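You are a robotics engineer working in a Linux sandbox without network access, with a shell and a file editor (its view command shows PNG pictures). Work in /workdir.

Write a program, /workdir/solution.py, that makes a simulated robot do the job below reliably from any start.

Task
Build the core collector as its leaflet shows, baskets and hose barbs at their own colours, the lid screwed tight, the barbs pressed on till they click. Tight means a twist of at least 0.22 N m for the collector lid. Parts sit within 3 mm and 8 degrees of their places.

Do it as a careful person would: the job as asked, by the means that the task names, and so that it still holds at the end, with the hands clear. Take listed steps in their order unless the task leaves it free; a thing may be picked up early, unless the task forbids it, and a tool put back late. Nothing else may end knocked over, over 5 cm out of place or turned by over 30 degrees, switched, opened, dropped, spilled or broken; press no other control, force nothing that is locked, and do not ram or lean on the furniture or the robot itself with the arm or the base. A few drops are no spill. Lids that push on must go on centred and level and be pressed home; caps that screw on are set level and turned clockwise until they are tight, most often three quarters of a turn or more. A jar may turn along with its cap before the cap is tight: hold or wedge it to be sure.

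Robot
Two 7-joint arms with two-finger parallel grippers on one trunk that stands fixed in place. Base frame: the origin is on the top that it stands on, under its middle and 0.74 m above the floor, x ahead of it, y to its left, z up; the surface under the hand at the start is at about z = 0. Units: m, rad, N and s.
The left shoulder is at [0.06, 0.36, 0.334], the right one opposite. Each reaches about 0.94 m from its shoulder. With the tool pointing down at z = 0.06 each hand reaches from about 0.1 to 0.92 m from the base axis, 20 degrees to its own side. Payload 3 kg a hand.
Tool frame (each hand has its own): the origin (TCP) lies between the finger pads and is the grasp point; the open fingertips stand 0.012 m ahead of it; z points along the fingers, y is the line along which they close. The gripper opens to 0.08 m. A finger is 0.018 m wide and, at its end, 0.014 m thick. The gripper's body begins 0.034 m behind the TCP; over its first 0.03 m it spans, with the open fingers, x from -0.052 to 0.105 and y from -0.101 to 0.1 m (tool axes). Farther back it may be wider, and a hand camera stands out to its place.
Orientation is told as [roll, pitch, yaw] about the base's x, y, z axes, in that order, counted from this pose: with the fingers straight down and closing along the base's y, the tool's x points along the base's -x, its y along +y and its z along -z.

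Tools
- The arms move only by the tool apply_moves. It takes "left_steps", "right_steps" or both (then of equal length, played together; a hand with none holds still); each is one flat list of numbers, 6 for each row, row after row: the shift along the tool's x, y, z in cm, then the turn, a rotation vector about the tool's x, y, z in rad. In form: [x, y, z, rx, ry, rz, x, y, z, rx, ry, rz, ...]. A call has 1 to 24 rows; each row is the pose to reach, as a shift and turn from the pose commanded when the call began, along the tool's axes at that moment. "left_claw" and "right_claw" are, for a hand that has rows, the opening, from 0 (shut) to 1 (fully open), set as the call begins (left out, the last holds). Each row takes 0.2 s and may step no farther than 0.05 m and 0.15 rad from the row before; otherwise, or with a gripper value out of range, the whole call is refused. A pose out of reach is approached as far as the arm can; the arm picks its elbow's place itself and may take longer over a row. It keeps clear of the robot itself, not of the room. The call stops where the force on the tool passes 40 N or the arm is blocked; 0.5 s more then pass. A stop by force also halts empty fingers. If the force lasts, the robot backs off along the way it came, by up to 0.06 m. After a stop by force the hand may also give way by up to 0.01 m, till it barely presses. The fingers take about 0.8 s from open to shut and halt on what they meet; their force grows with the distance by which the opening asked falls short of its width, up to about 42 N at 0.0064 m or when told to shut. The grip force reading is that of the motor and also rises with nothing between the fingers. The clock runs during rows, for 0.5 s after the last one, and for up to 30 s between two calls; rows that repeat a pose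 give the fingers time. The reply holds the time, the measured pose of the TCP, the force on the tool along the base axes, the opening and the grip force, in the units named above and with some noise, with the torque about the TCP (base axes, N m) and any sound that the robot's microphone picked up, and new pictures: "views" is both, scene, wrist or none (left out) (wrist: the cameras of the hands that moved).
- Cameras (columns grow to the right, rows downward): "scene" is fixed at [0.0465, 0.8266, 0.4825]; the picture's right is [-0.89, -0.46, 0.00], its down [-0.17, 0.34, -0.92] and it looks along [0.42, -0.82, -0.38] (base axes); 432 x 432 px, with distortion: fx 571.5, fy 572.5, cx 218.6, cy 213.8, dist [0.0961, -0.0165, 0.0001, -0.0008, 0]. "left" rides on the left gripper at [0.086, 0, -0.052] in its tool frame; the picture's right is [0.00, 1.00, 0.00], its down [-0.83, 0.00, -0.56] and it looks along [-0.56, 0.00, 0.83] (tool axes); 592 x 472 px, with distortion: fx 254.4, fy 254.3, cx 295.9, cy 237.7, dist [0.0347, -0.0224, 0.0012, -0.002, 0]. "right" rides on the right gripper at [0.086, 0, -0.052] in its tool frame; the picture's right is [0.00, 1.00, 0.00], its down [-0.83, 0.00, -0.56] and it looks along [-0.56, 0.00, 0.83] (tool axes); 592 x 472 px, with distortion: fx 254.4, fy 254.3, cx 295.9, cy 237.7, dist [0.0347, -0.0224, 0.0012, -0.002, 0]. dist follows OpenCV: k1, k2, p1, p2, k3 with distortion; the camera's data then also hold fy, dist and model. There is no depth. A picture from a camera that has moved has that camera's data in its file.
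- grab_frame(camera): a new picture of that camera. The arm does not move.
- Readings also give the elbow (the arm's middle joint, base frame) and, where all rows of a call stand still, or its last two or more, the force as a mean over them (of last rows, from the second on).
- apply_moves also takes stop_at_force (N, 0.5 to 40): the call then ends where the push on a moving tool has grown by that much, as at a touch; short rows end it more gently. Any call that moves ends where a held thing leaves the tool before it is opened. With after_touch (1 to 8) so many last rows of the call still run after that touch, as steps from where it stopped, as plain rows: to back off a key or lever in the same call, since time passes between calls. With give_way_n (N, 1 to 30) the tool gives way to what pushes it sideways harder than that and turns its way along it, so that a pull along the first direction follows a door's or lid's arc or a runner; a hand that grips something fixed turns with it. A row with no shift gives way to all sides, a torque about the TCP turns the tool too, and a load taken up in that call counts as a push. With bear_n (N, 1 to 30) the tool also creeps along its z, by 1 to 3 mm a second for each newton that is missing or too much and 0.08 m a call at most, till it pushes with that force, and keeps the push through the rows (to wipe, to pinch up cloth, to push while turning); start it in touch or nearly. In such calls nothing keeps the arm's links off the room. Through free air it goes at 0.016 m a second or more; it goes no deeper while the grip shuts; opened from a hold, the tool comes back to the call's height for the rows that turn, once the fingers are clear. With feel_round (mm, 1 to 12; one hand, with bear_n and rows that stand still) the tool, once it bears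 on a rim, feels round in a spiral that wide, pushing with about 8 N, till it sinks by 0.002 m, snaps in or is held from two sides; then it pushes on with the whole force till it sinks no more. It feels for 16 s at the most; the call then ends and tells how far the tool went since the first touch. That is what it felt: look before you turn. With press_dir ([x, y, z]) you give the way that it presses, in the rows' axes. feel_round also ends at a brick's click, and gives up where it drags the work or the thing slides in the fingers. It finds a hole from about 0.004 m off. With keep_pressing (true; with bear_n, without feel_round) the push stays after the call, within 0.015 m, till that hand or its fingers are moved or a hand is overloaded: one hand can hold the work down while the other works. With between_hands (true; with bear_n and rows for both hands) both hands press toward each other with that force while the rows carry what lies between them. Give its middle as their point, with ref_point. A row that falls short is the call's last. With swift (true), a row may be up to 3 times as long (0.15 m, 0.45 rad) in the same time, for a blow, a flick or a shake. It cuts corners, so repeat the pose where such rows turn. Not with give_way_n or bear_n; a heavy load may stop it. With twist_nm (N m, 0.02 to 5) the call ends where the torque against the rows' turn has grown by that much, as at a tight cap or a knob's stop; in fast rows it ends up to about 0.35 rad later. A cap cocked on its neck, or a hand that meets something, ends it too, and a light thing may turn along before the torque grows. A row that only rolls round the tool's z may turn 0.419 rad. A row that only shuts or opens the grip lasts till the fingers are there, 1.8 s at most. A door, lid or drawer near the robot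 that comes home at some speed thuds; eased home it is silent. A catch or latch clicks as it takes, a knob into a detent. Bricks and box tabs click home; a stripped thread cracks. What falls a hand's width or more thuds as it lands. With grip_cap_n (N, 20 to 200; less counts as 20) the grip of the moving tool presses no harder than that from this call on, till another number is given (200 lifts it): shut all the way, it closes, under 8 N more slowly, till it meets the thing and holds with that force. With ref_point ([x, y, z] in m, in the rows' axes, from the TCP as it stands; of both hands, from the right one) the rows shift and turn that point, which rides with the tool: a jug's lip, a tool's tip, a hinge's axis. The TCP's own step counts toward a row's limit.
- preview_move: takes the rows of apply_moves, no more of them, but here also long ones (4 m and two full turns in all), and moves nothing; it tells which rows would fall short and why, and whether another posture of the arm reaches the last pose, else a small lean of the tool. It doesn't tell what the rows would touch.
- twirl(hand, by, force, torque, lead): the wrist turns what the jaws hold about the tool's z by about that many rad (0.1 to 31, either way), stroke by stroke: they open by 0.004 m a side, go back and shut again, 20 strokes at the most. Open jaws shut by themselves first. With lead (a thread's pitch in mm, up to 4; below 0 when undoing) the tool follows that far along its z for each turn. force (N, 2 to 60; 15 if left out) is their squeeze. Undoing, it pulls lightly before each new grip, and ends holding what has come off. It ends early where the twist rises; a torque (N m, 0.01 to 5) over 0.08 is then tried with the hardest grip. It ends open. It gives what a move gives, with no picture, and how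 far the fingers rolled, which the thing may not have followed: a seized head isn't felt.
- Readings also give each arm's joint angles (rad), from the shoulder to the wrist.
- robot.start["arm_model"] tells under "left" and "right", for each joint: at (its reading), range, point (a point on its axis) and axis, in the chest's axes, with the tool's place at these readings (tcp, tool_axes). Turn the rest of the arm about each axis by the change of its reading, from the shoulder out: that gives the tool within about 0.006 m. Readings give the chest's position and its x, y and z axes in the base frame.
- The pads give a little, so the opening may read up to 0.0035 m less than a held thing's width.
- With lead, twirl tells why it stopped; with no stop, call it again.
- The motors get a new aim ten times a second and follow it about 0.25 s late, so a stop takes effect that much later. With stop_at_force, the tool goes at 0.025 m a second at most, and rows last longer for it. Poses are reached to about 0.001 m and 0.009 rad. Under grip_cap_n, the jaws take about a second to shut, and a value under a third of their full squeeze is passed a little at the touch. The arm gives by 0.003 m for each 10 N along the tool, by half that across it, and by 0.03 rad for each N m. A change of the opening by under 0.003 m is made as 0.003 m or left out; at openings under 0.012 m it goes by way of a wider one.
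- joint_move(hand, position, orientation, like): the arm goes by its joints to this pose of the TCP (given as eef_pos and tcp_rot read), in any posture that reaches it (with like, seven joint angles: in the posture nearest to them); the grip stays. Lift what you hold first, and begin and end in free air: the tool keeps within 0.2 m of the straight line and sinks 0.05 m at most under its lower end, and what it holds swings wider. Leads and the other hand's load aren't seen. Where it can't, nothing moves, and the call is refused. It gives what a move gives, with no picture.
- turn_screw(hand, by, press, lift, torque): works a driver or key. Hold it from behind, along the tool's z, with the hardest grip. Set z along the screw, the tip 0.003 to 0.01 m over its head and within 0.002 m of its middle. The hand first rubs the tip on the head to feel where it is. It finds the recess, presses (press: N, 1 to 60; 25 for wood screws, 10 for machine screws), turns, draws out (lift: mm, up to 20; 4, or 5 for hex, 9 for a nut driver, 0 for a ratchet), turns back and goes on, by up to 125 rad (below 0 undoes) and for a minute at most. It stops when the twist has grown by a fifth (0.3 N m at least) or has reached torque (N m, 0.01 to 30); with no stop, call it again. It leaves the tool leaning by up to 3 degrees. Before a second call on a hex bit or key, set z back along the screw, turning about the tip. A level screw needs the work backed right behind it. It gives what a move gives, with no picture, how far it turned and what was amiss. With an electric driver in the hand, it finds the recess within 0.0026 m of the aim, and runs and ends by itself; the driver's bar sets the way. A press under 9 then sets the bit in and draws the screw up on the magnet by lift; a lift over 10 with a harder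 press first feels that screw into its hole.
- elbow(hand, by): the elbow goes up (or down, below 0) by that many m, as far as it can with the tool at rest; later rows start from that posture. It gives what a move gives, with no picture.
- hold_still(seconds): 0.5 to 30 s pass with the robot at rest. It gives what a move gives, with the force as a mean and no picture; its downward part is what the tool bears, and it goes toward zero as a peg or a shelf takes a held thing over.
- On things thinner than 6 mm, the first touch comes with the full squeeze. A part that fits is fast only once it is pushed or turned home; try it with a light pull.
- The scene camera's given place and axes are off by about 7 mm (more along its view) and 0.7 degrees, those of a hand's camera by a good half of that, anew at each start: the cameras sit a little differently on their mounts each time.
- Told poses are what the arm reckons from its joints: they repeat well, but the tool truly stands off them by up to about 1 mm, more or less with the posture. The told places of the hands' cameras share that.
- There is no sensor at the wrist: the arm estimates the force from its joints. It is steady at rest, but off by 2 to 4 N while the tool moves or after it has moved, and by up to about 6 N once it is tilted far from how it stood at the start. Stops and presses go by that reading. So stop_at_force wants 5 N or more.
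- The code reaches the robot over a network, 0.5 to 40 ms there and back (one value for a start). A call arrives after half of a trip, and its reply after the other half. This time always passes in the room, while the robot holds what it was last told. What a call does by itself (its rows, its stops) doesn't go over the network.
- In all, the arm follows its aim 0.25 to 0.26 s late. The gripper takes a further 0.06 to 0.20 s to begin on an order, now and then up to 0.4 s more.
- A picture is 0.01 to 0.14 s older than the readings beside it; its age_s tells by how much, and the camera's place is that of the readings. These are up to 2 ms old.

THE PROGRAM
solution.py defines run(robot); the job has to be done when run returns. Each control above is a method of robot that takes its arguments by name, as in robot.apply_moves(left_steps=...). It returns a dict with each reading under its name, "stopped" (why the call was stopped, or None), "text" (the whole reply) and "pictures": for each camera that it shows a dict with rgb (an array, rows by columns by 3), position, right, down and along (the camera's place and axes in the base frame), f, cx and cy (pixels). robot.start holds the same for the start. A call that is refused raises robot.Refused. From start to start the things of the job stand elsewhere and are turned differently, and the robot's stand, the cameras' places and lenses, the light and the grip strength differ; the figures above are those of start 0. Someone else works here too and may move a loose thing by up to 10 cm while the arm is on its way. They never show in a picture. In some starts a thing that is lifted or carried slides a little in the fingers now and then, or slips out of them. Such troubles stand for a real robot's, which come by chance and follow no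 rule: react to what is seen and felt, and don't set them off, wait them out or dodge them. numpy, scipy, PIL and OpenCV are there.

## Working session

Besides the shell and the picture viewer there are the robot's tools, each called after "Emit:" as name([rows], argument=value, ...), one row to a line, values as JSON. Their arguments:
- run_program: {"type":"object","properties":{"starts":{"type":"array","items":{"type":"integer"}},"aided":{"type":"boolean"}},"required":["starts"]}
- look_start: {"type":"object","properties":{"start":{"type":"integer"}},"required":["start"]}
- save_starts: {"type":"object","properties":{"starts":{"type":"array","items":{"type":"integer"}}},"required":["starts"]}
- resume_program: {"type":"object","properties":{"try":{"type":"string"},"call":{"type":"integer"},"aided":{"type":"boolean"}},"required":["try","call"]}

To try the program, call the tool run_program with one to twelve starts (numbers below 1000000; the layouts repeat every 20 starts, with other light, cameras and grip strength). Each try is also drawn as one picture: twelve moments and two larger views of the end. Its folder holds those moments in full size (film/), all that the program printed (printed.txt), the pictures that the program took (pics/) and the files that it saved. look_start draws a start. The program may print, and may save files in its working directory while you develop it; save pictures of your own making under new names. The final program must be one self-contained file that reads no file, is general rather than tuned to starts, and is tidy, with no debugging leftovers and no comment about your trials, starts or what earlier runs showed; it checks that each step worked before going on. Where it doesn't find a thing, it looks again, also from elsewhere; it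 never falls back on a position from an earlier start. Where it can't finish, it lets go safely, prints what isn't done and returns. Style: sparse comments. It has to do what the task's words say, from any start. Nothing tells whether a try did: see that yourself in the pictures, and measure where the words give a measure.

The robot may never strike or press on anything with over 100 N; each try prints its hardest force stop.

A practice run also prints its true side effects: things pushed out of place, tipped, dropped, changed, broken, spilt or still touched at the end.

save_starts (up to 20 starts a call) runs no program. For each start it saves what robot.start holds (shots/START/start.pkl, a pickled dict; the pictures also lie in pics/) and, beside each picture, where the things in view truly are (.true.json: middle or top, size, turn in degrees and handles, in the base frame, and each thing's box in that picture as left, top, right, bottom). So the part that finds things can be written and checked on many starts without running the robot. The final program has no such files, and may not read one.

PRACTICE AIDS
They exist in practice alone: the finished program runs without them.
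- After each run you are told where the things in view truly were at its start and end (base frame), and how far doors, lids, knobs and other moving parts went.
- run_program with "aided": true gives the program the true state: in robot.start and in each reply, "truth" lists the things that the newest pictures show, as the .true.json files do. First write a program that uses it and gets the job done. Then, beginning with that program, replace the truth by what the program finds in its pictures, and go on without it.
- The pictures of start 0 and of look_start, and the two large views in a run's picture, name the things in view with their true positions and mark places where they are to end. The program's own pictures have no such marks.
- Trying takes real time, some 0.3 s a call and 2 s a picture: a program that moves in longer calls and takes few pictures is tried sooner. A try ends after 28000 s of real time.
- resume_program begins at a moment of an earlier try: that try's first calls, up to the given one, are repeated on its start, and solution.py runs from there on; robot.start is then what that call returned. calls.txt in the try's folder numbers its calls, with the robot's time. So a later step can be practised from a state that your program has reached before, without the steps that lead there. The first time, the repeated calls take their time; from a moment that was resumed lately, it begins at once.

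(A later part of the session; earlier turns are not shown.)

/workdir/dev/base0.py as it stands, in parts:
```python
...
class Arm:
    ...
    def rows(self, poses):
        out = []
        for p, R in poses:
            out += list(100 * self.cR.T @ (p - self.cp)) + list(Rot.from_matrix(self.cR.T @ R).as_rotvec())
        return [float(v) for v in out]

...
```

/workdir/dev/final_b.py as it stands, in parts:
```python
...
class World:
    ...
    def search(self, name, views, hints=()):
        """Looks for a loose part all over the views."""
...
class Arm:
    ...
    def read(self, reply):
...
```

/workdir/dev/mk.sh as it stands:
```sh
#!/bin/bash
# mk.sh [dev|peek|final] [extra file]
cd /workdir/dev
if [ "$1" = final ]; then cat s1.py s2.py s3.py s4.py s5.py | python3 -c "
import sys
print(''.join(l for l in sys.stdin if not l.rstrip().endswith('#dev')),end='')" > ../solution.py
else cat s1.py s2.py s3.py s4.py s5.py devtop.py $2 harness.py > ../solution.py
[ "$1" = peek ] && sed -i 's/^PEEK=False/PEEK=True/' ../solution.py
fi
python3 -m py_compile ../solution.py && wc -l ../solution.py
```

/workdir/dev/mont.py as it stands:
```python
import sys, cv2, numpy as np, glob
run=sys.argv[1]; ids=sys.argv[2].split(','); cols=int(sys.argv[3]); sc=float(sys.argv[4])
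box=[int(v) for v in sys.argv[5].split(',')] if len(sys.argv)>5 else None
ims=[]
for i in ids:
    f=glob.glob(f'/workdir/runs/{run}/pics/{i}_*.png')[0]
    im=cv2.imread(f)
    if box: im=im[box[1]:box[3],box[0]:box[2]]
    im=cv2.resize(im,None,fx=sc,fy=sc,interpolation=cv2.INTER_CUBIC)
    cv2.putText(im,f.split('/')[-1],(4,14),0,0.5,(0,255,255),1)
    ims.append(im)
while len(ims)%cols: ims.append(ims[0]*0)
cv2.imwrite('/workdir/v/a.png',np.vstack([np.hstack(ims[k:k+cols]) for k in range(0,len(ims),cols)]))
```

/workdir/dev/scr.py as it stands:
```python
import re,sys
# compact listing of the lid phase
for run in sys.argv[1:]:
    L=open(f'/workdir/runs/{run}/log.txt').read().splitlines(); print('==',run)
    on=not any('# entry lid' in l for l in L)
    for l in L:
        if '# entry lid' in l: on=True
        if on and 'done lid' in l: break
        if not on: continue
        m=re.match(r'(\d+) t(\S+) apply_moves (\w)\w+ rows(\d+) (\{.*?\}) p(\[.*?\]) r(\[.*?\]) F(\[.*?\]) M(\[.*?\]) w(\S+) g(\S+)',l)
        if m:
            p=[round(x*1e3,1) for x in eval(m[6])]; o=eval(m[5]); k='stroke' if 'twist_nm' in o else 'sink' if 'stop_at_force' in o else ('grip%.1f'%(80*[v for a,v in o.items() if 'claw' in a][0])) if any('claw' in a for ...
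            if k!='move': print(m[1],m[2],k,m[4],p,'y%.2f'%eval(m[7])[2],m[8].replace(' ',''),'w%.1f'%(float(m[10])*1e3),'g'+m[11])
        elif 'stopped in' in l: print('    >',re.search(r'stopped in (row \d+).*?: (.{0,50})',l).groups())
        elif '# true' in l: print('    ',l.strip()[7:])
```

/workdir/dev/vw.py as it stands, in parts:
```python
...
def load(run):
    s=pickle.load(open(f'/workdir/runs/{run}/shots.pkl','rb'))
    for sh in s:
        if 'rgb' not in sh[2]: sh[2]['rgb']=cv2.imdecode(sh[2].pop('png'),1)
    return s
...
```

Emit:
run_program(starts=[21167,13000,11227], aided=true)

```text
start 21167: the program ran to its end; ended at 786 s after 522 calls; force stops 0; side effects: none; picture: runs/045_start21167/film.png
truly, at the start (base frame, m): basket carousel middle [0.364, 0.286, 0.02], turned 26.0 degrees; red core basket middle [0.34, -0.02, 0.031], turned -90.0 degrees; orange core basket middle [0.356, 0.17, 0.031], turned -157.0 degrees; yellow core basket middle [0.272, -0.113, 0.031], turned 127.0 degrees; green core basket middle [0.34, 0.06, 0.031], turned -90.0 degrees; blue core basket middle [0.34, -0.06, 0.031], turned -90.0 degrees; purple core basket middle [0.34, 0.02, 0.031], turned -90.0 degrees; seal ring middle [0.215, -0.205, 0.012], turned -90.0 degrees; collector lid middle [0.375, -0.205, 0.035], turned -90.0 degrees; vacuum hose barb middle [0.4, 0.03, 0.025], turned -90.0 degrees; probe hose barb middle [0.372, -0.046, 0.017], turned -163.0 degrees; yellow sorting bin middle [0.55, 0.395, 0.028], turned -90.0 degrees; grey sorting bin middle [0.55, -0.395, 0.028], turned -90.0 degrees; core collector leaflet middle [0.57, 0.0, 0.133], turned -90.0 degrees; blue sorting bin middle [0.55, 0.55, 0.028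], turned -90.0 degrees; teal sorting bin middle [0.55, -0.55, 0.028], turned -90.0 degrees
truly, at the end (base frame, m): sieve disc middle [0.22, 0.001, 0.031], turned 9.0 degrees; basket carousel middle [0.22, 0.0, 0.054], turned -90.0 degrees; red core basket middle [0.22, -0.036, 0.047], turned -91.0 degrees; orange core basket middle [0.251, -0.018, 0.047], turned -157.0 degrees; yellow core basket middle [0.252, 0.018, 0.047], turned 127.0 degrees; green core basket middle [0.22, 0.036, 0.047], turned -60.0 degrees; blue core basket middle [0.19, 0.019, 0.047], turned -91.0 degrees; purple core basket middle [0.189, -0.017, 0.047], turned -90.0 degrees; seal ring middle [0.22, 0.0, 0.042], turned -135.0 degrees; collector lid middle [0.22, 0.0, 0.073], turned -92.0 degrees; vacuum hose barb middle [0.218, -0.046, 0.099], turned -91.0 degrees; probe hose barb middle [0.222, 0.046, 0.099], turned -31.0 degrees; collector cup middle [0.22, 0.0, 0.038], turned -90.0 degrees; core collector board middle [0.295, 0.0, 0.009], turned -90.0 degrees; core collector leaflet middle [0.57, 0.0, 0.133], turned -90.0 degrees; blue sorting bin middle [0.55, 0.55, 0.028], turned -90.0 degrees
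The collector is built.

start 13000: the program ran to its end; ended at 927 s after 602 calls; force stops 1, the hardest at 40 N; side effects: none; picture: runs/045_start13000/film.png
truly, at the start (base frame, m): sieve disc middle [0.255, 0.175, 0.019], turned 149.0 degrees; basket carousel middle [0.42, 0.304, 0.018], turned -71.0 degrees; red core basket middle [0.39, -0.02, 0.031], turned -90.0 degrees; orange core basket middle [0.43, 0.125, 0.031], turned -114.0 degrees; yellow core basket middle [0.347, -0.115, 0.031], turned -74.0 degrees; green core basket middle [0.39, 0.06, 0.031], turned -90.0 degrees; blue core basket middle [0.39, -0.06, 0.031], turned -90.0 degrees; purple core basket middle [0.39, 0.02, 0.031], turned -90.0 degrees; seal ring middle [0.265, -0.205, 0.012], turned -90.0 degrees; collector lid middle [0.434, -0.242, 0.035], turned -94.0 degrees; vacuum hose barb middle [0.455, 0.057, 0.017], turned 159.0 degrees; probe hose barb middle [0.466, -0.05, 0.017], turned -19.0 degrees; core collector leaflet middle [0.62, 0.0, 0.133], turned -90.0 degrees; yellow sorting bin middle [0.6, 0.395, 0.028], turned -90.0 degrees; grey sorting bin middle [0.6, -0.395, 0.028], turned -90.0 degrees; blue sorting bin middle [0.6, 0.55, 0.028], turned -90.0 degrees
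truly, at the end (base frame, m): sieve disc middle [0.27, -0.001, 0.031], turned 127.0 degrees; basket carousel middle [0.271, 0.0, 0.054], turned -91.0 degrees; red core basket middle [0.271, -0.036, 0.047], turned -90.0 degrees; orange core basket middle [0.302, -0.018, 0.047], turned -115.0 degrees; yellow core basket middle [0.302, 0.017, 0.047], turned -74.0 degrees; green core basket middle [0.272, 0.036, 0.047], turned -135.0 degrees; blue core basket middle [0.24, 0.018, 0.047], turned -114.0 degrees; purple core basket middle [0.24, -0.018, 0.047], turned -135.0 degrees; seal ring middle [0.271, -0.001, 0.042], turned -105.0 degrees; collector lid middle [0.27, 0.0, 0.073], turned -92.0 degrees; vacuum hose barb middle [0.269, -0.046, 0.099], turned -62.0 degrees; probe hose barb middle [0.272, 0.046, 0.099], turned -31.0 degrees; collector cup middle [0.27, 0.0, 0.038], turned -90.0 degrees; core collector board middle [0.345, 0.0, 0.009], turned -90.0 degrees; core collector leaflet middle [0.62, 0.0, 0.133], turned -90.0 degrees; teal sorting bin middle [0.6, -0.55, 0.028], turned -90.0 degrees
sieve: the part has slipped out.
sieve: the part has slipped out.
The collector is built.

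start 11227: the program ran to its end; ended at 814 s after 531 calls; force stops 0; side effects: none; picture: runs/045_start11227/film.png
truly, at the start (base frame, m): sieve disc middle [0.172, 0.229, 0.019], turned -5.0 degrees; basket carousel middle [0.364, 0.286, 0.02], turned 26.0 degrees; red core basket middle [0.34, -0.02, 0.031], turned -90.0 degrees; orange core basket middle [0.356, 0.17, 0.031], turned -157.0 degrees; yellow core basket middle [0.272, -0.113, 0.031], turned 127.0 degrees; green core basket middle [0.34, 0.06, 0.031], turned -90.0 degrees; blue core basket middle [0.34, -0.06, 0.031], turned -90.0 degrees; purple core basket middle [0.34, 0.02, 0.031], turned -90.0 degrees; seal ring middle [0.215, -0.205, 0.012], turned -90.0 degrees; collector lid middle [0.375, -0.205, 0.035], turned -90.0 degrees; vacuum hose barb middle [0.4, 0.03, 0.025], turned -90.0 degrees; probe hose barb middle [0.372, -0.046, 0.017], turned -163.0 degrees; yellow sorting bin middle [0.55, 0.395, 0.028], turned -90.0 degrees; core collector leaflet middle [0.57, 0.0, 0.133], turned -90.0 degrees; blue sorting bin middle [0.55, 0.55, 0.028], turned -90.0 degrees; grey sorting bin middle [0.55, -0.395, 0.028], turned -90.0 degrees
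truly, at the end (base frame, m): sieve disc middle [0.22, 0.0, 0.031], turned -7.0 degrees; basket carousel middle [0.22, 0.0, 0.054], turned -90.0 degrees; red core basket middle [0.22, -0.035, 0.047], turned -90.0 degrees; orange core basket middle [0.251, -0.018, 0.047], turned -126.0 degrees; yellow core basket middle [0.251, 0.019, 0.047], turned 127.0 degrees; green core basket middle [0.22, 0.037, 0.047], turned -90.0 degrees; blue core basket middle [0.189, 0.019, 0.047], turned -105.0 degrees; purple core basket middle [0.189, -0.018, 0.047], turned -135.0 degrees; seal ring middle [0.221, 0.001, 0.042], turned -134.0 degrees; collector lid middle [0.22, 0.0, 0.073], turned -91.0 degrees; vacuum hose barb middle [0.219, -0.046, 0.099], turned -92.0 degrees; probe hose barb middle [0.221, 0.046, 0.099], turned -30.0 degrees; collector cup middle [0.22, 0.0, 0.038], turned -90.0 degrees; core collector board middle [0.295, 0.0, 0.009], turned -90.0 degrees; core collector leaflet middle [0.57, 0.0, 0.133], turned -90.0 degrees; blue sorting bin middle [0.55, 0.55, 0.028], turned -90.0 degrees
sieve: the part has slipped out.
The collector is built.
```

```bash
cd /workdir/dev; ./mk.sh final; cmp ../solution.py final_b.py && echo "final restored"; grep -n -i "passed 40\|force stop\|over 40\|overload\|stopped in" ../runs/045_start13000/log.txt | cut -c1-260 | grep -v "torque grew\|TOUCH\|grew" | head; echo; grep -n "pressed\|touch \|snap" ../runs/045_start13000/log.txt | cut -c1-200; python3 scr.py 045_start21167 045_start11227 | cut -c1-130
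```

```text
1523 ../solution.py
final restored
106:      > right joints allow a turn about the tool's z of: [1.92, -5.061] | stopped in row 4 (right hand): the held thing left the tool; the commanded pose is now the measured one
171:      > right joints allow a turn about the tool's z of: [3.84, -2.967] | stopped in row 3 (right hand): the held thing left the tool; the commanded pose is now the measured one
343:      > right joints allow a turn about the tool's z of: [1.745, -5.411] | stopped in row 20 (right hand): the force on the tool changed by as much as was asked; the commanded pose now lies on the row's line, as far along as the tool got
420:      > right joints allow a turn about the tool's z of: [2.269, -4.887] | stopped in row 18 (right hand): the force on the tool changed by as much as was asked; the commanded pose now lies on the row's line, as far along as the tool got
577:      > right joints allow a turn about the tool's z of: [3.142, -4.189] | stopped in row 18 (right hand): the force on the tool changed by as much as was asked; the commanded pose now lies on the row's line, as far along as the tool got
657:      > right joints allow a turn about the tool's z of: [2.094, -5.236] | stopped in row 18 (right hand): the force on the tool changed by as much as was asked; the commanded pose now lies on the row's line, as far along as the tool got
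738:      > right joints allow a turn about the tool's z of: [3.84, -3.491] | stopped in row 18 (right hand): the force on the tool changed by as much as was asked; the commanded pose now lies on the row's line, as far along as the tool got
740:      > right joints allow a turn about the tool's z of: [3.84, -3.491] | stopped in row 1 (right hand): the force on the tool changed by as much as was asked; the commanded pose now lies on the row's line, as far along as the tool got
820:      > right joints allow a turn about the tool's z of: [3.84, -3.491] | stopped in row 18 (right hand): the force on the tool changed by as much as was asked; the commanded pose now lies on the row's line, as far along as the tool got
910:      > left joints allow a turn about the tool's z of: [2.793, -4.363] | stopped in row 13 (left hand): the force on the tool changed by as much as was asked; the commanded pose now lies on the row's line, as far along as the tool got

1247:   # touch [0.5,-0.5,1.8] [0.3,0.2,0.3]
1250:   # pressed [0.8,-0.8,1.7] [-0.5,-0.2,3.2] False
1253:   # pressed [0.9,-0.7,1.6] [-0.2,-0.3,6.9] False
1256:   # pressed [1.2,-1.0,1.5] [-0.9,0.3,11.6] False
1259:   # pressed [0.9,-2.1,1.5] [-0.9,1.6,14.7] False
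1262:   # pressed [1.4,-2.3,1.5] [-0.7,1.1,15.2] False
1264:      > left joints allow a turn about the tool's z of: [2.967, -3.491] | heard: snap | stops so far: 1, the hardest at 40 N | stopped in row 1 (left hand): the force on the tool passed its limit
1265:   # pressed [1.0,-2.1,0.4] [0.2,-1.1,0.7] True
1464:   # touch [0.4,-0.8,1.9] [1.2,0.5,0.2]
1467:   # pressed [0.3,-0.5,1.8] [2.3,-0.5,2.0] False
1470:   # pressed [0.5,-0.8,1.8] [0.7,0.1,4.8] False
1473:   # pressed [0.5,-0.7,1.7] [1.0,-0.2,7.1] False
1476:   # pressed [0.7,-0.8,1.6] [1.1,-0.3,10.1] False
1478:      > left joints allow a turn about the tool's z of: [3.84, -2.443] | heard: snap | stops so far: 1, the hardest at 40 N
1479:   # pressed [0.5,-0.8,0.5] [0.7,1.0,10.4] True
== 045_start21167
334 496.3 sink 4 [220.2, 0.6, 101.3] y-1.07 [-2.1,2.9,6.7] w31.3 g19.0
    > ('row 4', 'the force on the tool changed by as much as was as')
335 497.2 sink 1 [220.2, 0.6, 101.3] y-1.07 [0.2,-0.4,1.3] w31.3 g19.5
    > ('row 1', 'the force on the tool changed by as much as was as')
336 498.7 grip44.0 2 [220.2, 0.6, 101.3] y-1.07 [0.3,0.5,1.6] w44.3 g0.1
339 501.9 grip0.0 2 [220.3, 0.6, 101.3] y-1.07 [2.0,-1.2,0.6] w31.3 g18.7
340 507.8 stroke 19 [221.1, 0.1, 100.1] y2.75 [3.3,-5.2,0.2] w31.2 g17.7
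341 509.3 grip44.0 2 [221.1, 0.1, 100.0] y2.75 [0.5,-0.4,0.6] w44.2 g0.0
344 515.1 grip0.0 2 [220.5, 0.1, 99.9] y-0.40 [0.8,0.6,-0.1] w31.2 g17.9
345 517.7 stroke 24 [220.5, 0.2, 99.4] y-1.29 [0.9,0.4,-0.2] w31.3 g18.6
    > ('row 8', 'the torque grew by the amount asked; the commanded')
346 519.2 grip44.0 2 [220.4, 0.3, 99.4] y-1.29 [-0.9,0.5,0.5] w44.3 g0.1
349 522.4 grip0.0 2 [220.6, -0.1, 99.2] y-1.29 [1.7,-1.5,1.1] w31.3 g18.0
350 526.5 stroke 18 [220.2, 0.4, 97.8] y2.75 [-2.5,2.3,1.5] w31.2 g18.2
351 528.0 grip44.0 2 [220.7, -0.5, 98.6] y2.75 [0.2,0.2,0.2] w44.2 g0.0
354 533.5 grip0.0 2 [220.1, 0.1, 98.2] y-0.40 [-0.6,-3.5,-0.3] w31.3 g17.9
355 536.5 stroke 24 [220.7, 0.5, 97.7] y-1.50 [-0.4,2.5,3.5] w31.3 g17.7
    > ('row 10', 'the torque grew by the amount asked; the commanded')
356 537.6 grip44.0 2 [220.7, 0.5, 97.7] y-1.50 [-0.2,0.2,0.7] w44.3 g0.0
359 540.7 grip0.0 2 [220.7, 0.6, 97.6] y-1.50 [0.8,-1.7,0.8] w31.3 g18.3
360 544.9 stroke 16 [220.6, 0.2, 96.1] y2.75 [-0.3,-0.4,2.3] w31.2 g18.3
361 546.0 grip44.0 2 [220.6, 0.2, 96.1] y2.75 [0.0,0.4,2.1] w44.2 g0.2
364 551.5 grip0.0 2 [220.7, 0.1, 97.1] y-0.40 [-0.1,1.3,-0.2] w31.3 g17.6
365 552.6 stroke 3 [220.6, 0.0, 96.9] y-0.78 [-0.2,-0.2,1.0] w31.3 g18.1
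366 553.7 grip44.0 2 [220.6, 0.0, 96.9] y-0.78 [-0.1,-0.4,0.4] w44.3 g0.1
369 556.9 grip0.0 2 [220.8, 0.0, 97.2] y-0.78 [1.5,3.6,1.3] w31.2 g26.5
370 560.3 stroke 24 [220.8, 0.0, 97.0] y-1.17 [0.0,1.2,1.5] w31.2 g26.5
    > ('row 15', 'the torque grew by the amount asked; the commanded')
371 561.5 grip44.0 2 [220.8, 0.0, 96.9] y-1.16 [-0.3,0.6,0.1] w44.2 g0.1
374 564.8 grip0.0 2 [220.8, -0.1, 95.7] y-1.17 [-1.1,-1.2,1.7] w31.2 g26.8
375 565.6 stroke 24 [220.8, -0.1, 95.6] y-1.18 [-0.1,-0.5,3.3] w31.2 g27.1
    > ('row 2', 'the torque grew by the amount asked; the commanded')
376 566.8 grip44.0 2 [220.8, -0.1, 95.6] y-1.17 [0.2,-1.0,1.5] w44.2 g0.1
== 045_start11227
363 546.2 sink 4 [219.5, 0.4, 101.2] y-1.07 [2.9,-5.5,-10.6] w31.1 g20.5
    > ('row 4', 'the force on the tool changed by as much as was as')
364 547.0 sink 1 [219.5, 0.4, 101.2] y-1.08 [1.3,-1.9,-2.1] w31.1 g21.1
    > ('row 1', 'the force on the tool changed by as much as was as')
365 548.5 grip44.0 2 [219.5, 0.3, 101.2] y-1.07 [0.5,-2.8,-2.7] w44.3 g0.1
368 551.5 grip0.0 2 [219.5, 0.4, 101.2] y-1.07 [0.6,-2.8,-2.7] w31.1 g20.5
369 555.8 stroke 19 [220.1, 0.4, 100.0] y2.74 [-2.3,-1.1,-0.2] w31.1 g19.6
370 557.0 grip44.0 2 [220.1, 0.4, 99.9] y2.74 [-1.7,-0.4,-0.5] w44.3 g0.1
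373 562.3 grip0.0 2 [220.4, 0.1, 100.0] y-0.40 [-1.5,-1.5,-0.5] w31.1 g20.4
374 569.7 stroke 24 [219.4, 0.2, 98.6] y-2.87 [-3.6,1.0,0.8] w31.1 g20.5
    > ('row 21', 'the torque grew by the amount asked; the commanded')
375 570.8 grip44.0 2 [219.5, 0.1, 98.6] y-2.86 [-1.3,-0.9,-2.0] w44.3 g0.1
378 575.8 grip0.0 2 [219.5, 0.7, 98.6] y-0.52 [0.2,1.8,0.0] w31.1 g20.4
379 582.7 stroke 24 [220.2, 0.0, 97.1] y2.74 [3.4,2.5,0.3] w31.1 g20.3
380 584.3 grip44.0 2 [220.1, 0.0, 97.1] y2.73 [-0.9,0.4,-0.5] w44.3 g0.1
383 590.1 grip0.0 2 [219.7, 0.2, 97.0] y-0.41 [-1.4,-1.7,-2.0] w31.1 g20.6
384 592.4 stroke 9 [219.7, 0.1, 96.6] y-1.56 [0.1,-1.8,-1.2] w31.1 g20.3
385 593.7 grip44.0 2 [219.7, 0.1, 96.6] y-1.57 [-0.2,-2.1,-1.6] w44.3 g0.1
388 596.7 grip0.0 2 [219.7, 0.2, 96.5] y-1.57 [-0.2,-2.4,-1.4] w31.1 g23.7
389 600.2 stroke 24 [219.7, 0.2, 96.3] y-1.96 [1.8,-2.7,-2.2] w31.1 g23.5
    > ('row 15', 'the torque grew by the amount asked; the commanded')
390 601.3 grip44.0 2 [219.7, 0.1, 96.3] y-1.95 [0.3,-1.7,-2.2] w44.3 g0.1
393 604.3 grip0.0 2 [219.7, 0.3, 96.6] y-1.96 [0.4,-2.4,-2.1] w31.1 g23.6
394 605.2 stroke 24 [219.7, 0.3, 96.6] y-1.97 [0.1,-1.5,-1.6] w31.1 g23.4
    > ('row 2', 'the torque grew by the amount asked; the commanded')
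395 606.3 grip44.0 2 [219.7, 0.3, 96.6] y-1.96 [-0.3,-1.4,-2.0] w44.3 g0.3
```

```bash
cd /workdir/dev; sed -n 1222,1272p ../runs/045_start13000/log.txt | grep -v "joints allow a turn about the tool's z of: \[[-0-9., ]*\]$" | cut -c1-235; echo; sed -n 1455,1482p ../runs/045_start13000/log.txt | grep -v "joints allow a turn about the tool's z of: \[[-0-9., ]*\]$" | cut -c1-235; sed -n 87,115p s4.py
```

```text
   # follow lid(269.7,-1.4,46.0 t0 y-1 |e -0.3,-1.4,0.0 T0 Y0) 0.95 0.18
471 t724.8 apply_moves left rows2 {'stop_at_force': 8} p[0.271, 0.0453, 0.1148] r[0.003, -0.004, -1.573] F[1.6, 0.1, 0.3] M[0.07, 0.19, 0.08] w0.0158 g37.5 q[-0.3, -0.1, 1.4, 2.8, 0.2, 0.4, -0.7]
472 t725.7 apply_moves left rows2 {'stop_at_force': 8} p[0.2698, 0.0446, 0.113] r[0.003, -0.005, -1.571] F[1.1, -0.9, -0.8] M[0.18, 0.08, 0.05] w0.0158 g36.7 q[-0.4, -0.1, 1.4, 2.8, 0.1, 0.4, -0.7]
473 t726.6 apply_moves left rows2 {'stop_at_force': 8} p[0.2699, 0.0447, 0.1111] r[0.012, -0.002, -1.573] F[1.0, 1.6, 0.1] M[-0.07, 0.06, 0.09] w0.0158 g37.1 q[-0.4, -0.0, 1.4, 2.8, 0.1, 0.3, -0.6]
   # entry green barb(270.0,44.4,94.1 t0 |e -0.1,-1.6,-0.4 T1) aim [270.1,44.6,82.0]
474 t729.0 apply_moves left rows9 {'stop_at_force': 12} p[0.2704, 0.0448, 0.0999] r[0.01, -0.011, -1.571] F[0.5, 0.1, 0.7] M[-0.02, 0.11, 0.13] w0.0158 g37.1 q[-0.3, 0.1, 1.2, 2.8, -0.4, 0.3, -0.3]
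      > left joints allow a turn about the tool's z of: [3.84, -2.443] | stopped in row 9 (left hand): the force on the tool changed by as much as was asked; the commanded pose now lies on the row's line, as far along as the tool got
475 t730.3 apply_moves left rows2 {'stop_at_force': 12} p[0.2707, 0.0446, 0.0998] r[0.007, -0.002, -1.571] F[-0.6, -0.5, 2.7] M[0.04, 0.02, 0.06] w0.0158 g36.6 q[-0.3, 0.1, 1.2, 2.8, -0.4, 0.3, -0.3]
      > left joints allow a turn about the tool's z of: [3.84, -2.443] | stopped in row 2 (left hand): the force on the tool changed by as much as was asked; the commanded pose now lies on the row's line, as far along as the tool got
   # sunk green barb(270.7,44.3,82.8 t0 |e -0.3,-0.7,-0.7 T0) [-0.6,-0.5,2.7]
476 t731.4 apply_moves left rows2 {'left_claw': 0.325} p[0.2703, 0.0457, 0.0995] r[0.007, -0.002, -1.571] F[1.4, -0.7, -0.7] M[0.11, 0.15, 0.06] w0.0258 g0.0 q[-0.3, 0.1, 1.2, 2.8, -0.4, 0.3, -0.3]
477 t732.9 apply_moves left rows5 {} p[0.2703, 0.046, 0.1248] r[0.007, -0.002, -1.571] F[1.6, -0.3, 0.1] M[-0.05, 0.09, -0.04] w0.0258 g0.0 q[-0.3, -0.2, 1.3, 2.8, 0.4, 0.4, -0.9]
478 t733.6 apply_moves left rows1 {} p[0.27, 0.0441, 0.1386] r[0.007, -0.005, -1.571] F[0.6, -0.3, -0.6] M[0.08, 0.1, 0.0] w0.0258 g0.0 q[-0.1, -0.2, 1.2, 2.8, 0.5, 0.5, -0.9]
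479 t734.8 apply_moves left rows2 {'left_claw': 0.0} p[0.27, 0.0443, 0.1384] r[0.007, -0.005, -1.571] F[0.7, -0.2, -0.6] M[0.05, 0.14, 0.03] w0.0 g28.9 q[-0.1, -0.2, 1.2, 2.8, 0.5, 0.5, -0.9]
480 t737.8 apply_moves left rows14 {'stop_at_force': 6} p[0.2708, 0.0438, 0.1288] r[0.007, -0.005, -1.571] F[1.4, -0.5, 0.1] M[0.05, 0.13, 0.0] w0.0 g28.8 q[-0.2, -0.2, 1.3, 2.8, 0.4, 0.4, -0.9]
      > left joints allow a turn about the tool's z of: [2.967, -3.491] | stopped in row 13 (left hand): the force on the tool changed by as much as was asked; the commanded pose now lies on the row's line, as far along as the tool got
481 t738.9 apply_moves left rows4 {'stop_at_force': 6} p[0.2706, 0.0441, 0.1288] r[0.007, -0.005, -1.571] F[0.3, 0.2, 0.3] M[-0.1, -0.04, -0.02] w0.0 g28.4 q[-0.2, -0.2, 1.3, 2.8, 0.4, 0.4, -0.9]
      > left joints allow a turn about the tool's z of: [2.967, -3.491] | stopped in row 3 (left hand): the force on the tool changed by as much as was asked; the commanded pose now lies on the row's line, as far along as the tool got
   # touch [0.5,-0.5,1.8] [0.3,0.2,0.3]
482 t739.6 apply_moves left rows1 {} p[0.2709, 0.0438, 0.1287] r[0.007, -0.005, -1.571] F[-0.5, -0.2, 3.2] M[0.04, 0.01, -0.03] w0.0 g28.2 q[-0.2, -0.2, 1.3, 2.8, 0.4, 0.4, -0.9]
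   # pressed [0.8,-0.8,1.7] [-0.5,-0.2,3.2] False
483 t740.3 apply_moves left rows1 {} p[0.271, 0.0439, 0.1286] r[0.007, -0.005, -1.571] F[-0.2, -0.3, 6.9] M[0.01, 0.12, -0.03] w0.0 g29.0 q[-0.2, -0.2, 1.3, 2.8, 0.4, 0.4, -0.9]
   # pressed [0.9,-0.7,1.6] [-0.2,-0.3,6.9] False
484 t741.1 apply_moves left rows1 {} p[0.2713, 0.0436, 0.1285] r[0.007, -0.005, -1.571] F[-0.9, 0.3, 11.6] M[0.05, 0.13, -0.02] w0.0 g28.8 q[-0.2, -0.2, 1.3, 2.8, 0.4, 0.4, -0.9]
   # pressed [1.2,-1.0,1.5] [-0.9,0.3,11.6] False
485 t741.8 apply_moves left rows1 {} p[0.271, 0.0425, 0.1285] r[0.009, -0.005, -1.571] F[-0.9, 1.6, 14.7] M[-0.04, 0.07, -0.04] w0.0 g28.9 q[-0.2, -0.2, 1.3, 2.8, 0.4, 0.4, -0.9]
   # pressed [0.9,-2.1,1.5] [-0.9,1.6,14.7] False
486 t742.5 apply_moves left rows1 {} p[0.2715, 0.0423, 0.1285] r[0.009, -0.005, -1.571] F[-0.7, 1.1, 15.2] M[-0.05, 0.11, -0.04] w0.0 g29.3 q[-0.2, -0.2, 1.3, 2.8, 0.4, 0.4, -0.9]
   # pressed [1.4,-2.3,1.5] [-0.7,1.1,15.2] False
487 t743.4 apply_moves left rows1 {} p[0.2711, 0.0425, 0.1274] r[0.007, -0.003, -1.571] F[0.2, -1.1, 0.7] M[0.03, -0.07, 0.01] w0.0 g0.2 q[-0.2, -0.2, 1.3, 2.8, 0.4, 0.4, -0.9]
      > left joints allow a turn about the tool's z of: [2.967, -3.491] | heard: snap | stops so far: 1, the hardest at 40 N | stopped in row 1 (left hand): the force on the tool passed its limit at 40 N (the readings are from after th
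   # pressed [1.0,-2.1,0.4] [0.2,-1.1,0.7] True
488 t745.3 apply_moves left rows7 {} p[0.2711, 0.0425, 0.1527] r[0.007, -0.003, -1.571] F[0.6, 0.1, -2.2] M[0.0, 0.05, 0.02] w0.0 g0.1 q[-0.1, -0.3, 1.2, 2.8, 0.5, 0.6, -1.0]
      > left joints allow a turn about the tool's z of: [2.967, -3.491] | stops so far: 1, the hardest at 40 N
489 t746.6 apply_moves left rows2 {'left_claw': 0.375} p[0.2711, 0.0425, 0.1526] r[0.007, -0.003, -1.571] F[0.6, 0.1, -2.2] M[0.0, 0.06, 0.02] w0.0301 g0.0 q[-0.1, -0.3, 1.2, 2.8, 0.5, 0.6, -1.0]
      > left joints allow a turn about the tool's z of: [2.967, -3.491] | stops so far: 1, the hardest at 40 N
490 t747.5 apply_moves left rows1 {} p[0.2706, 0.0445, 0.1526] r[0.0, 0.0, -1.571] F[1.4, -1.6, -1.4] M[0.16, 0.11, 0.04] w0.0301 g0.0 q[-0.1, -0.3, 1.2, 2.8, 0.5, 0.6, -1.0]
      > left joints allow a turn about the tool's z of: [2.967, -3.491] | stops so far: 1, the hardest at 40 N
491 t748.3 apply_moves left rows1 {} p[0.2693, 0.0441, 0.1465] r[0.0, -0.002, -1.571] F[1.5, 1.2, -0.6] M[-0.08, 0.14, 0.03] w0.0301 g0.1 q[-0.1, -0.3, 1.2, 2.8, 0.5, 0.5, -0.9]

      > left joints allow a turn about the tool's z of: [3.84, -2.443] | stops so far: 1, the hardest at 40 N
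567 t883.4 apply_moves left rows1 {} p[0.2699, -0.0466, 0.1401] r[0.0, 0.002, -1.576] F[0.5, 0.5, -1.6] M[-0.17, 0.12, 0.06] w0.0258 g0.0 q[0.5, 0.1, 0.6, 2.5, -0.1, 0.5, -0.4]
      > left joints allow a turn about the tool's z of: [3.84, -2.443] | stops so far: 1, the hardest at 40 N
568 t884.8 apply_moves left rows2 {'left_claw': 0.0} p[0.27, -0.0466, 0.14] r[0.0, 0.002, -1.576] F[0.5, 0.5, -1.6] M[-0.18, 0.12, 0.07] w0.0 g28.6 q[0.5, 0.1, 0.6, 2.5, -0.1, 0.5, -0.4]
      > left joints allow a turn about the tool's z of: [3.84, -2.443] | stops so far: 1, the hardest at 40 N
569 t887.9 apply_moves left rows16 {'stop_at_force': 6} p[0.2693, -0.0472, 0.129] r[0.0, 0.002, -1.576] F[0.4, 0.7, 0.1] M[-0.22, 0.07, 0.06] w0.0 g28.7 q[0.5, 0.1, 0.5, 2.5, -0.2, 0.5, -0.4]
      > left joints allow a turn about the tool's z of: [3.84, -2.443] | stops so far: 1, the hardest at 40 N | stopped in row 13 (left hand): the force on the tool changed by as much as was asked; the commanded pose now lies on the ro
570 t889.4 apply_moves left rows5 {'stop_at_force': 6} p[0.2699, -0.048, 0.1289] r[0.0, 0.002, -1.576] F[1.2, 0.5, 0.2] M[-0.26, 0.06, 0.04] w0.0 g28.9 q[0.5, 0.1, 0.5, 2.5, -0.2, 0.5, -0.4]
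      > left joints allow a turn about the tool's z of: [3.84, -2.443] | stops so far: 1, the hardest at 40 N | stopped in row 5 (left hand): the force on the tool changed by as much as was asked; the commanded pose now lies on the row
   # touch [0.4,-0.8,1.9] [1.2,0.5,0.2]
571 t890.2 apply_moves left rows1 {} p[0.2698, -0.0477, 0.1288] r[0.0, 0.0, -1.576] F[2.3, -0.5, 2.0] M[-0.21, 0.21, 0.01] w0.0 g28.7 q[0.5, 0.1, 0.5, 2.5, -0.2, 0.5, -0.4]
      > left joints allow a turn about the tool's z of: [3.84, -2.443] | stops so far: 1, the hardest at 40 N
   # pressed [0.3,-0.5,1.8] [2.3,-0.5,2.0] False
572 t890.9 apply_moves left rows1 {} p[0.27, -0.048, 0.1288] r[0.0, 0.0, -1.576] F[0.7, 0.1, 4.8] M[-0.22, 0.05, 0.0] w0.0 g28.2 q[0.5, 0.1, 0.5, 2.5, -0.2, 0.5, -0.4]
      > left joints allow a turn about the tool's z of: [3.84, -2.443] | stops so far: 1, the hardest at 40 N
   # pressed [0.5,-0.8,1.8] [0.7,0.1,4.8] False
573 t891.6 apply_moves left rows1 {} p[0.27, -0.0479, 0.1287] r[0.002, 0.0, -1.576] F[1.0, -0.2, 7.1] M[-0.21, 0.08, 0.0] w0.0 g28.8 q[0.5, 0.1, 0.5, 2.5, -0.2, 0.5, -0.4]
      > left joints allow a turn about the tool's z of: [3.84, -2.443] | stops so far: 1, the hardest at 40 N
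   # pressed [0.5,-0.7,1.7] [1.0,-0.2,7.1] False
574 t892.3 apply_moves left rows1 {} p[0.2702, -0.048, 0.1286] r[0.002, 0.0, -1.576] F[1.1, -0.3, 10.1] M[-0.2, 0.11, 0.01] w0.0 g29.1 q[0.5, 0.1, 0.5, 2.5, -0.2, 0.5, -0.4]
      > left joints allow a turn about the tool's z of: [3.84, -2.443] | stops so far: 1, the hardest at 40 N
   # pressed [0.7,-0.8,1.6] [1.1,-0.3,10.1] False
575 t893.0 apply_moves left rows1 {} p[0.27, -0.048, 0.1275] r[0.002, 0.0, -1.578] F[0.7, 1.0, 10.4] M[-0.27, 0.21, 0.04] w0.0 g29.2 q[0.5, 0.1, 0.5, 2.5, -0.2, 0.5, -0.4]
      > left joints allow a turn about the tool's z of: [3.84, -2.443] | heard: snap | stops so far: 1, the hardest at 40 N
   # pressed [0.5,-0.8,0.5] [0.7,1.0,10.4] True
576 t895.0 apply_moves left rows7 {} p[0.2697, -0.047, 0.149] r[0.0, 0.002, -1.576] F[0.5, 0.5, -1.5] M[-0.16, -0.03, 0.12] w0.0 g28.7 q[0.5, 0.1, 0.6, 2.5, -0.1, 0.5, -0.4]
      > left joints allow a turn about the tool's z of: [3.84, -2.443] | stops so far: 1, the hardest at 40 N
577 t896.3 apply_moves left rows2 {'left_claw': 0.375} p[0.2698, -0.0471, 0.1489] r[0.0, 0.002, -1.576] F[0.5, 0.4, -1.4] M[-0.15, -0.03, 0.12] w0.0301 g0.0 q[0.5, 0.1, 0.6, 2.5, -0.1, 0.5, -0.4]
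    def attempt(self, p, R=None, step=0.035, swing=0.13, rest=0, **options):
        """Moves straight to the pose; False where something stopped it."""
        R = self.R if R is None else R
        while True:
            poses = self.path(np.array(p, float), R, step, swing)
            self.call((poses + poses[-1:] * rest)[:24], **options)
            if self.short:
                raise Trouble("a pose is out of reach")
            if self.stopped or len(poses) <= 24:
                return not self.stopped

    def move(self, p, R=None, **options):
        if not self.attempt(p, R, **options):
            raise Trouble(f"a move was stopped: {self.stopped}")

    def rise(self, z, step=0.02):
        """Goes up, and away from the arms' bases once it is over the parts."""
        if self.p[2] < min(z, 0.13) - 0.002 and apart(self.outside(self.p), self.p) > 0.01:
            self.move(at_height(self.p, min(z, 0.13)), step=step)
        if self.p[2] < z - 0.002 or apart(self.outside(self.p), self.p) > 0.01:
            self.move(self.outside(at_height(self.p, max(z, self.p[2]))), step=step)

    def sink(self, p, R=None, step=0.0015, force=7.0):
        """Goes down gently till it is there or meets something; gives the height still missing."""
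        while True:
            before = self.p[2]
            if self.attempt(p, R, step=step, stop_at_force=force) or before - self.p[2] < 0.003:
                return self.p[2] - p[2]
```

```bash
cd /workdir; python3 - <<'EOF'
import re,glob
for f in sorted(glob.glob('runs/0[2-4]*_start*/log.txt')):
    L=open(f).read().splitlines(); cur=None
    for i,l in enumerate(L):
        if '# touch' in l:
            m=re.search(r'(left|right) rows.*? p(\[.*?\]) r(\[.*?\]).*q(\[.*?\])',L[i-2]) or re.search(r'(left|right) rows.*? p(\[.*?\]) r(\[.*?\]).*q(\[.*?\])',L[i-1])
            if not m: continue
            seq=[];lat=[];stop=False
            for k in L[i+1:i+50]:
                if '# pressed' in k:
                    a=re.findall(r'\[(.*?)\]',k); p=[float(x) for x in a[0].split(',')]; F=[float(x) for x in a[1].split(',')]
                    seq.append(round(F[2])); lat.append(round((p[0]**2+p[1]**2)**.5,1))
                if 'passed its limit' in k: stop=True
                if 'done' in k: break
            p=eval(m[2]); sh=(0.06,0.36 if m[1]=='left' else -0.36)
            print(f[5:-8],m[1][0],'d%.2f'%(((p[0]-sh[0])**2+(p[1]-sh[1])**2)**.5),'pitch',eval(m[3])[1],'q4',eval(m[4])[3],seq,'lat',max(lat or [0]),'STOP' if stop else '')
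EOF
```

```text
024_start1 r d0.46 pitch -0.002 q4 2.5 [2, 6, 9, 12, 14, 15] lat 1.1 
024_start1 l d0.44 pitch 0.005 q4 2.6 [3, 6, 10, 13, 14] lat 1.7 
024_start12 r d0.38 pitch 0.007 q4 2.8 [4, 8, 13, 16] lat 1.5 
024_start8 r d0.37 pitch -0.004 q4 2.8 [3, 6, 8, 11, 12] lat 1.3 
024_start8 l d0.55 pitch -0.007 q4 2.2 [5, 7, 9, 11, 11] lat 1.2 
025_start10 r d0.41 pitch -0.004 q4 2.7 [3, 7, 10, 14, 16] lat 1.5 
025_start10 r d0.33 pitch -0.005 q4 2.9 [3, 4, 8, 11, 14, 14] lat 1.2 
025_start11 r d0.50 pitch -0.005 q4 2.4 [4, 7, 9, 11, 13, 16, 18, 18, 19] lat 2.1 
025_start11 r d0.42 pitch -0.002 q4 2.7 [3, 6, 8, 9, 13, 15] lat 1.9 
025_start18 r d0.55 pitch 0.005 q4 2.2 [2, 5, 7, 10, 12, 14, 16, 18] lat 1.7 
025_start18 r d0.47 pitch 0.002 q4 2.4 [2, 5, 8, 11, 14, 14] lat 1.3 
025_start19 r d0.46 pitch -0.001 q4 2.5 [4, 8, 11, 14, 15] lat 1.6 
025_start19 r d0.38 pitch -0.004 q4 2.8 [4, 8, 12, 13] lat 1.5 
025_start3 r d0.46 pitch 0.004 q4 2.5 [2, 5, 8, 11, 14, 17, 17, 19] lat 1.9 
025_start3 r d0.38 pitch -0.003 q4 2.8 [1, 6, 10, 14, 1] lat 1.7 STOP
025_start5 r d0.51 pitch -0.002 q4 2.4 [2, 5, 7, 10, 12, 14] lat 1.2 
025_start5 r d0.42 pitch 0.0 q4 2.7 [4, 8, 8] lat 1.4 
025_start6 r d0.50 pitch -0.004 q4 2.3 [3, 6, 9, 11, 13, 17, 18] lat 1.8 
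025_start6 l d0.41 pitch -0.004 q4 2.7 [6, 9, 14, 16] lat 1.7 
028_start120 l d0.38 pitch 0.004 q4 2.8 [5, 8, 11, 12] lat 1.6 
028_start120 l d0.46 pitch 0.0 q4 2.5 [2, 5, 8, 11, 14, 17] lat 1.5 
028_start121 r d0.46 pitch 0.002 q4 2.5 [2, 5, 7, 10, 12, 14, 16] lat 1.8 
028_start121 r d0.38 pitch 0.0 q4 2.8 [2, 4, 7, 10, 13, 16, 16, 18] lat 2.6 
028_start122 r d0.46 pitch -0.001 q4 2.5 [4, 7, 9, 12, 13] lat 0.8 
028_start122 r d0.38 pitch 0.005 q4 2.8 [4, 6, 10, 13, 16, 16, 21] lat 1.6 
028_start123 r d0.46 pitch -0.003 q4 2.5 [3, 5, 8, 10, 13, 13] lat 1.1 
028_start123 r d0.38 pitch -0.002 q4 2.8 [2, 5, 8, 11, 13, 14] lat 1.5 
028_start124 r d0.46 pitch 0.002 q4 2.5 [4, 7, 9, 12, 14, 16] lat 1.4 
028_start124 r d0.38 pitch 0.0 q4 2.8 [4, 7, 9, 11, 14, 16] lat 1.6 
028_start125 r d0.50 pitch -0.003 q4 2.4 [3, 5, 8, 10, 13, 16, 17] lat 1.5 
028_start125 r d0.42 pitch -0.004 q4 2.7 [6, 10, 14, 15, 21] lat 2.5 
028_start126 r d0.50 pitch 0.0 q4 2.4 [2, 5, 8, 10, 12, 14, 16, 17, 18] lat 2.3 
028_start126 r d0.42 pitch 0.0 q4 2.7 [0, 4, 6, 9, 12, 14, 17] lat 1.6 
028_start127 r d0.44 pitch 0.18 q4 2.5 [2, 5, 8, 8, 8, 11, 14, 19] lat 2.7 
028_start127 r d0.35 pitch 0.0 q4 2.9 [1, 4, 6, 10, 11, 14] lat 1.8 
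028_start128 r d0.37 pitch -0.008 q4 2.8 [4, 9, 12, 16, 17, 20, 22] lat 1.5 
028_start128 l d0.55 pitch 0.001 q4 2.2 [3, 5, 8, 9, 11, 14, 16, 18] lat 1.7 
028_start129 r d0.50 pitch 0.011 q4 2.4 [2, 4, 6, 9, 11, 13] lat 1.7 
028_start129 r d0.42 pitch 0.005 q4 2.7 [3, 5, 8, 11, 14, 16, 18, 18, 22] lat 2.4 
028_start130 r d0.41 pitch 0.007 q4 2.7 [3, 7, 10, 14, 17] lat 0.8 
028_start130 r d0.34 pitch 0.002 q4 2.9 [4, 6, 9, 12, 14, 16] lat 1.9 
028_start131 r d0.50 pitch 0.003 q4 2.4 [1, 4, 7, 10, 12, 13] lat 1.5 
028_start131 r d0.42 pitch -0.004 q4 2.7 [3, 5, 8, 11, 14, 17, 16, 18] lat 2.3 
030_start132 l d0.38 pitch 0.0 q4 2.8 [4, 8, 11, 15, 14] lat 1.6 
030_start132 r d0.38 pitch 0.002 q4 2.8 [2, 5, 8, 11, 14, 16, 22] lat 2.5 
030_start133 l d0.46 pitch -0.003 q4 2.5 [0, 3, 6, 9, 10] lat 1.3 
030_start133 l d0.55 pitch 0.007 q4 2.2 [0, 2, 4, 7, 9, 11, 13, 15, 16] lat 2.0 
030_start134 r d0.46 pitch 0.113 q4 2.4 [5, 8, 11, 14, 13, 16, 18, 22] lat 2.8 
030_start134 r d0.38 pitch -0.009 q4 2.8 [5, 9, 12, 15, 19] lat 1.6 
030_start135 r d0.46 pitch 0.005 q4 2.5 [2, 6, 8, 12, 15, 16] lat 1.1 
030_start136 r d0.46 pitch 0.005 q4 2.5 [3, 6, 8, 11, 13] lat 1.5 
030_start136 r d0.38 pitch -0.005 q4 2.8 [3, 7, 11, 15, 17] lat 1.5 
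030_start137 r d0.55 pitch -0.002 q4 2.2 [3, 5, 6, 8, 10, 12, 13] lat 1.7 
030_start137 r d0.46 pitch 0.002 q4 2.5 [2, 4, 6, 10, 12, 14, 16, 16, 21] lat 2.3 
030_start138 r d0.55 pitch 0.0 q4 2.2 [4, 6, 8, 10, 13, 14] lat 1.4 
030_start138 r d0.46 pitch 0.005 q4 2.5 [3, 6, 8, 10, 13, 14] lat 1.6 
030_start139 r d0.46 pitch 0.002 q4 2.5 [6, 9, 11, 14, 17, 18, 20] lat 1.8 
030_start139 r d0.38 pitch 0.0 q4 2.8 [5, 10, 14, 16] lat 1.6 
030_start244 r d0.46 pitch -0.007 q4 2.5 [1, 5, 9, 11, 14, 16] lat 1.4 
030_start247 r d0.44 pitch 0.171 q4 2.5 [5, 5, 9, 12, 14] lat 1.5 
030_start247 r d0.35 pitch -0.012 q4 2.9 [6, 7, 10, 13, 16, 16, 19] lat 1.7 
030_start248 r d0.37 pitch 0.09 q4 2.8 [6, 9, 12, 14, 15, 18, 19] lat 2.4 
030_start248 l d0.55 pitch 0.005 q4 2.2 [4, 6, 8, 10, 13, 15, 16, 18, 18, 20, 22] lat 3.2 
030_start251 l d0.34 pitch 1.314 q4 2.5 [3, 8, 12, 12] lat 0.9 
030_start251 l d0.41 pitch -0.004 q4 2.7 [4, 7, 11, 15, 17, 16, 24] lat 2.3 
033_start6105 r d0.50 pitch 0.0 q4 2.4 [4, 6, 8, 11, 12] lat 0.9 
033_start6105 r d0.42 pitch 0.002 q4 2.7 [2, 5, 8, 10, 12] lat 1.1 
033_start9168 r d0.37 pitch 0.079 q4 2.8 [1, 4, 7, 9, 12] lat 2.6 
033_start9168 l d0.55 pitch -0.005 q4 2.2 [4, 6, 8, 10, 12, 14] lat 0.9 
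039_start307 r d0.44 pitch 0.169 q4 2.5 [3, 6, 9, 12, 12, 15, 18] lat 2.4 
039_start307 r d0.35 pitch 0.005 q4 2.9 [4, 6, 10, 12, 14] lat 1.5 
039_start310 l d0.42 pitch 0.0 q4 2.7 [4, 8, 10, 13, 16, 19] lat 1.9 
039_start310 l d0.50 pitch 0.004 q4 2.4 [6, 9, 11, 14, 16, 18, 22] lat 2.1 
039_start325 r d0.50 pitch 0.004 q4 2.4 [2, 5, 7, 11, 13, 13] lat 1.2 
039_start325 r d0.42 pitch 0.004 q4 2.6 [3, 7, 12, 15, 16, 18] lat 2.1 
039_start330 l d0.42 pitch -0.003 q4 2.6 [4, 7, 9] lat 0.8 
039_start330 l d0.50 pitch -0.002 q4 2.3 [2, 5, 8, 11, 14, 17, 19, 17] lat 1.7 
039_start6105 r d0.50 pitch -0.003 q4 2.4 [4, 7, 9, 12, 13] lat 0.7 
039_start6105 r d0.42 pitch -0.003 q4 2.7 [4, 10, 10] lat 1.2 
039_start9168 l d0.55 pitch 0.0 q4 2.2 [2, 4, 6, 8, 10, 12] lat 1.1 
045_start11227 r d0.44 pitch 0.171 q4 2.5 [3, 6, 8, 10, 12, 12, 13] lat 2.5 
045_start13000 l d0.38 pitch -0.005 q4 2.8 [3, 7, 12, 15, 15, 1] lat 2.7 STOP
045_start13000 l d0.46 pitch 0.002 q4 2.5 [2, 5, 7, 10, 10] lat 1.1 
045_start21167 r d0.44 pitch 0.166 q4 2.5 [1, 3, 6, 8, 10, 11, 14] lat 2.4 
045_start21167 r d0.35 pitch 0.0 q4 2.9 [4, 6, 9, 12, 14, 16] lat 1.5 
```

```bash
cd /workdir/dev; cat off.py; python3 mont.py 044_start21167 348,352,369,373,473,475 3 0.75; python3 - <<'EOF'
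import json
for i in ('348_left','352_left','369_left','373_left','473_left','475_left'):
    print(i, json.load(open(f'/workdir/runs/044_start21167/pics/{i}.json'))['position'])
EOF
```

```text
from tl import *
import json
def V(run,name,mount=np.zeros(6),gain=np.ones(3),width=0.08,carried=None):
    f=glob.glob(f'/workdir/runs/{run}/pics/{name}_*.png')[0]
    j=json.load(open(f[:-4]+'.json')); j['rgb']=cv2.imread(f)[...,::-1].copy()
    R=np.array([j['right'],j['down'],j['along']]).T@CAMERA_AXES.T
    u,_,w=np.linalg.svd(R); R=u@w
    return View(j,np.array(j['position'])-R@CAMERA_AT,R,width,mount,gain,carried)
def calibrate(cup,views):
    best = Fit(cup, 0.0, 0.0)
    for shift in sorted(itertools.product((0, -0.007, 0.007), repeat=3), key=np.linalg.norm):
        for view in views: view.seat(np.r_[shift, 0, 0, 0])
        found = best
        for _ in range(2):
            found = fit(found.body, views, (0.006, 0.006, 0, 0, 0, 0), reaches=(14, 10, 7, 5, 3, 2, 2), mount_spread=(0.005,) * 3 + (0.008,) * 3)
        if found.support > best.support: best, mount = found, views[0].mount
        if best.support > 0.96: break
    return mount,best
def sb(b): return f"{b.name} {b.p*1e3} t{math.degrees(b.tilt):.1f} y{math.degrees(math.atan2(b.R[1,0],b.R[0,0])):.1f}"
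348_left [0.2221, 0.0867, 0.1758]
352_left [0.2997, 0.0324, 0.1755]
369_left [0.2002, 0.0362, 0.1879]
373_left [0.1788, 0.0764, 0.1646]
473_left [0.189, 0.08, 0.1826]
475_left [0.2842, 0.0591, 0.1813]
```

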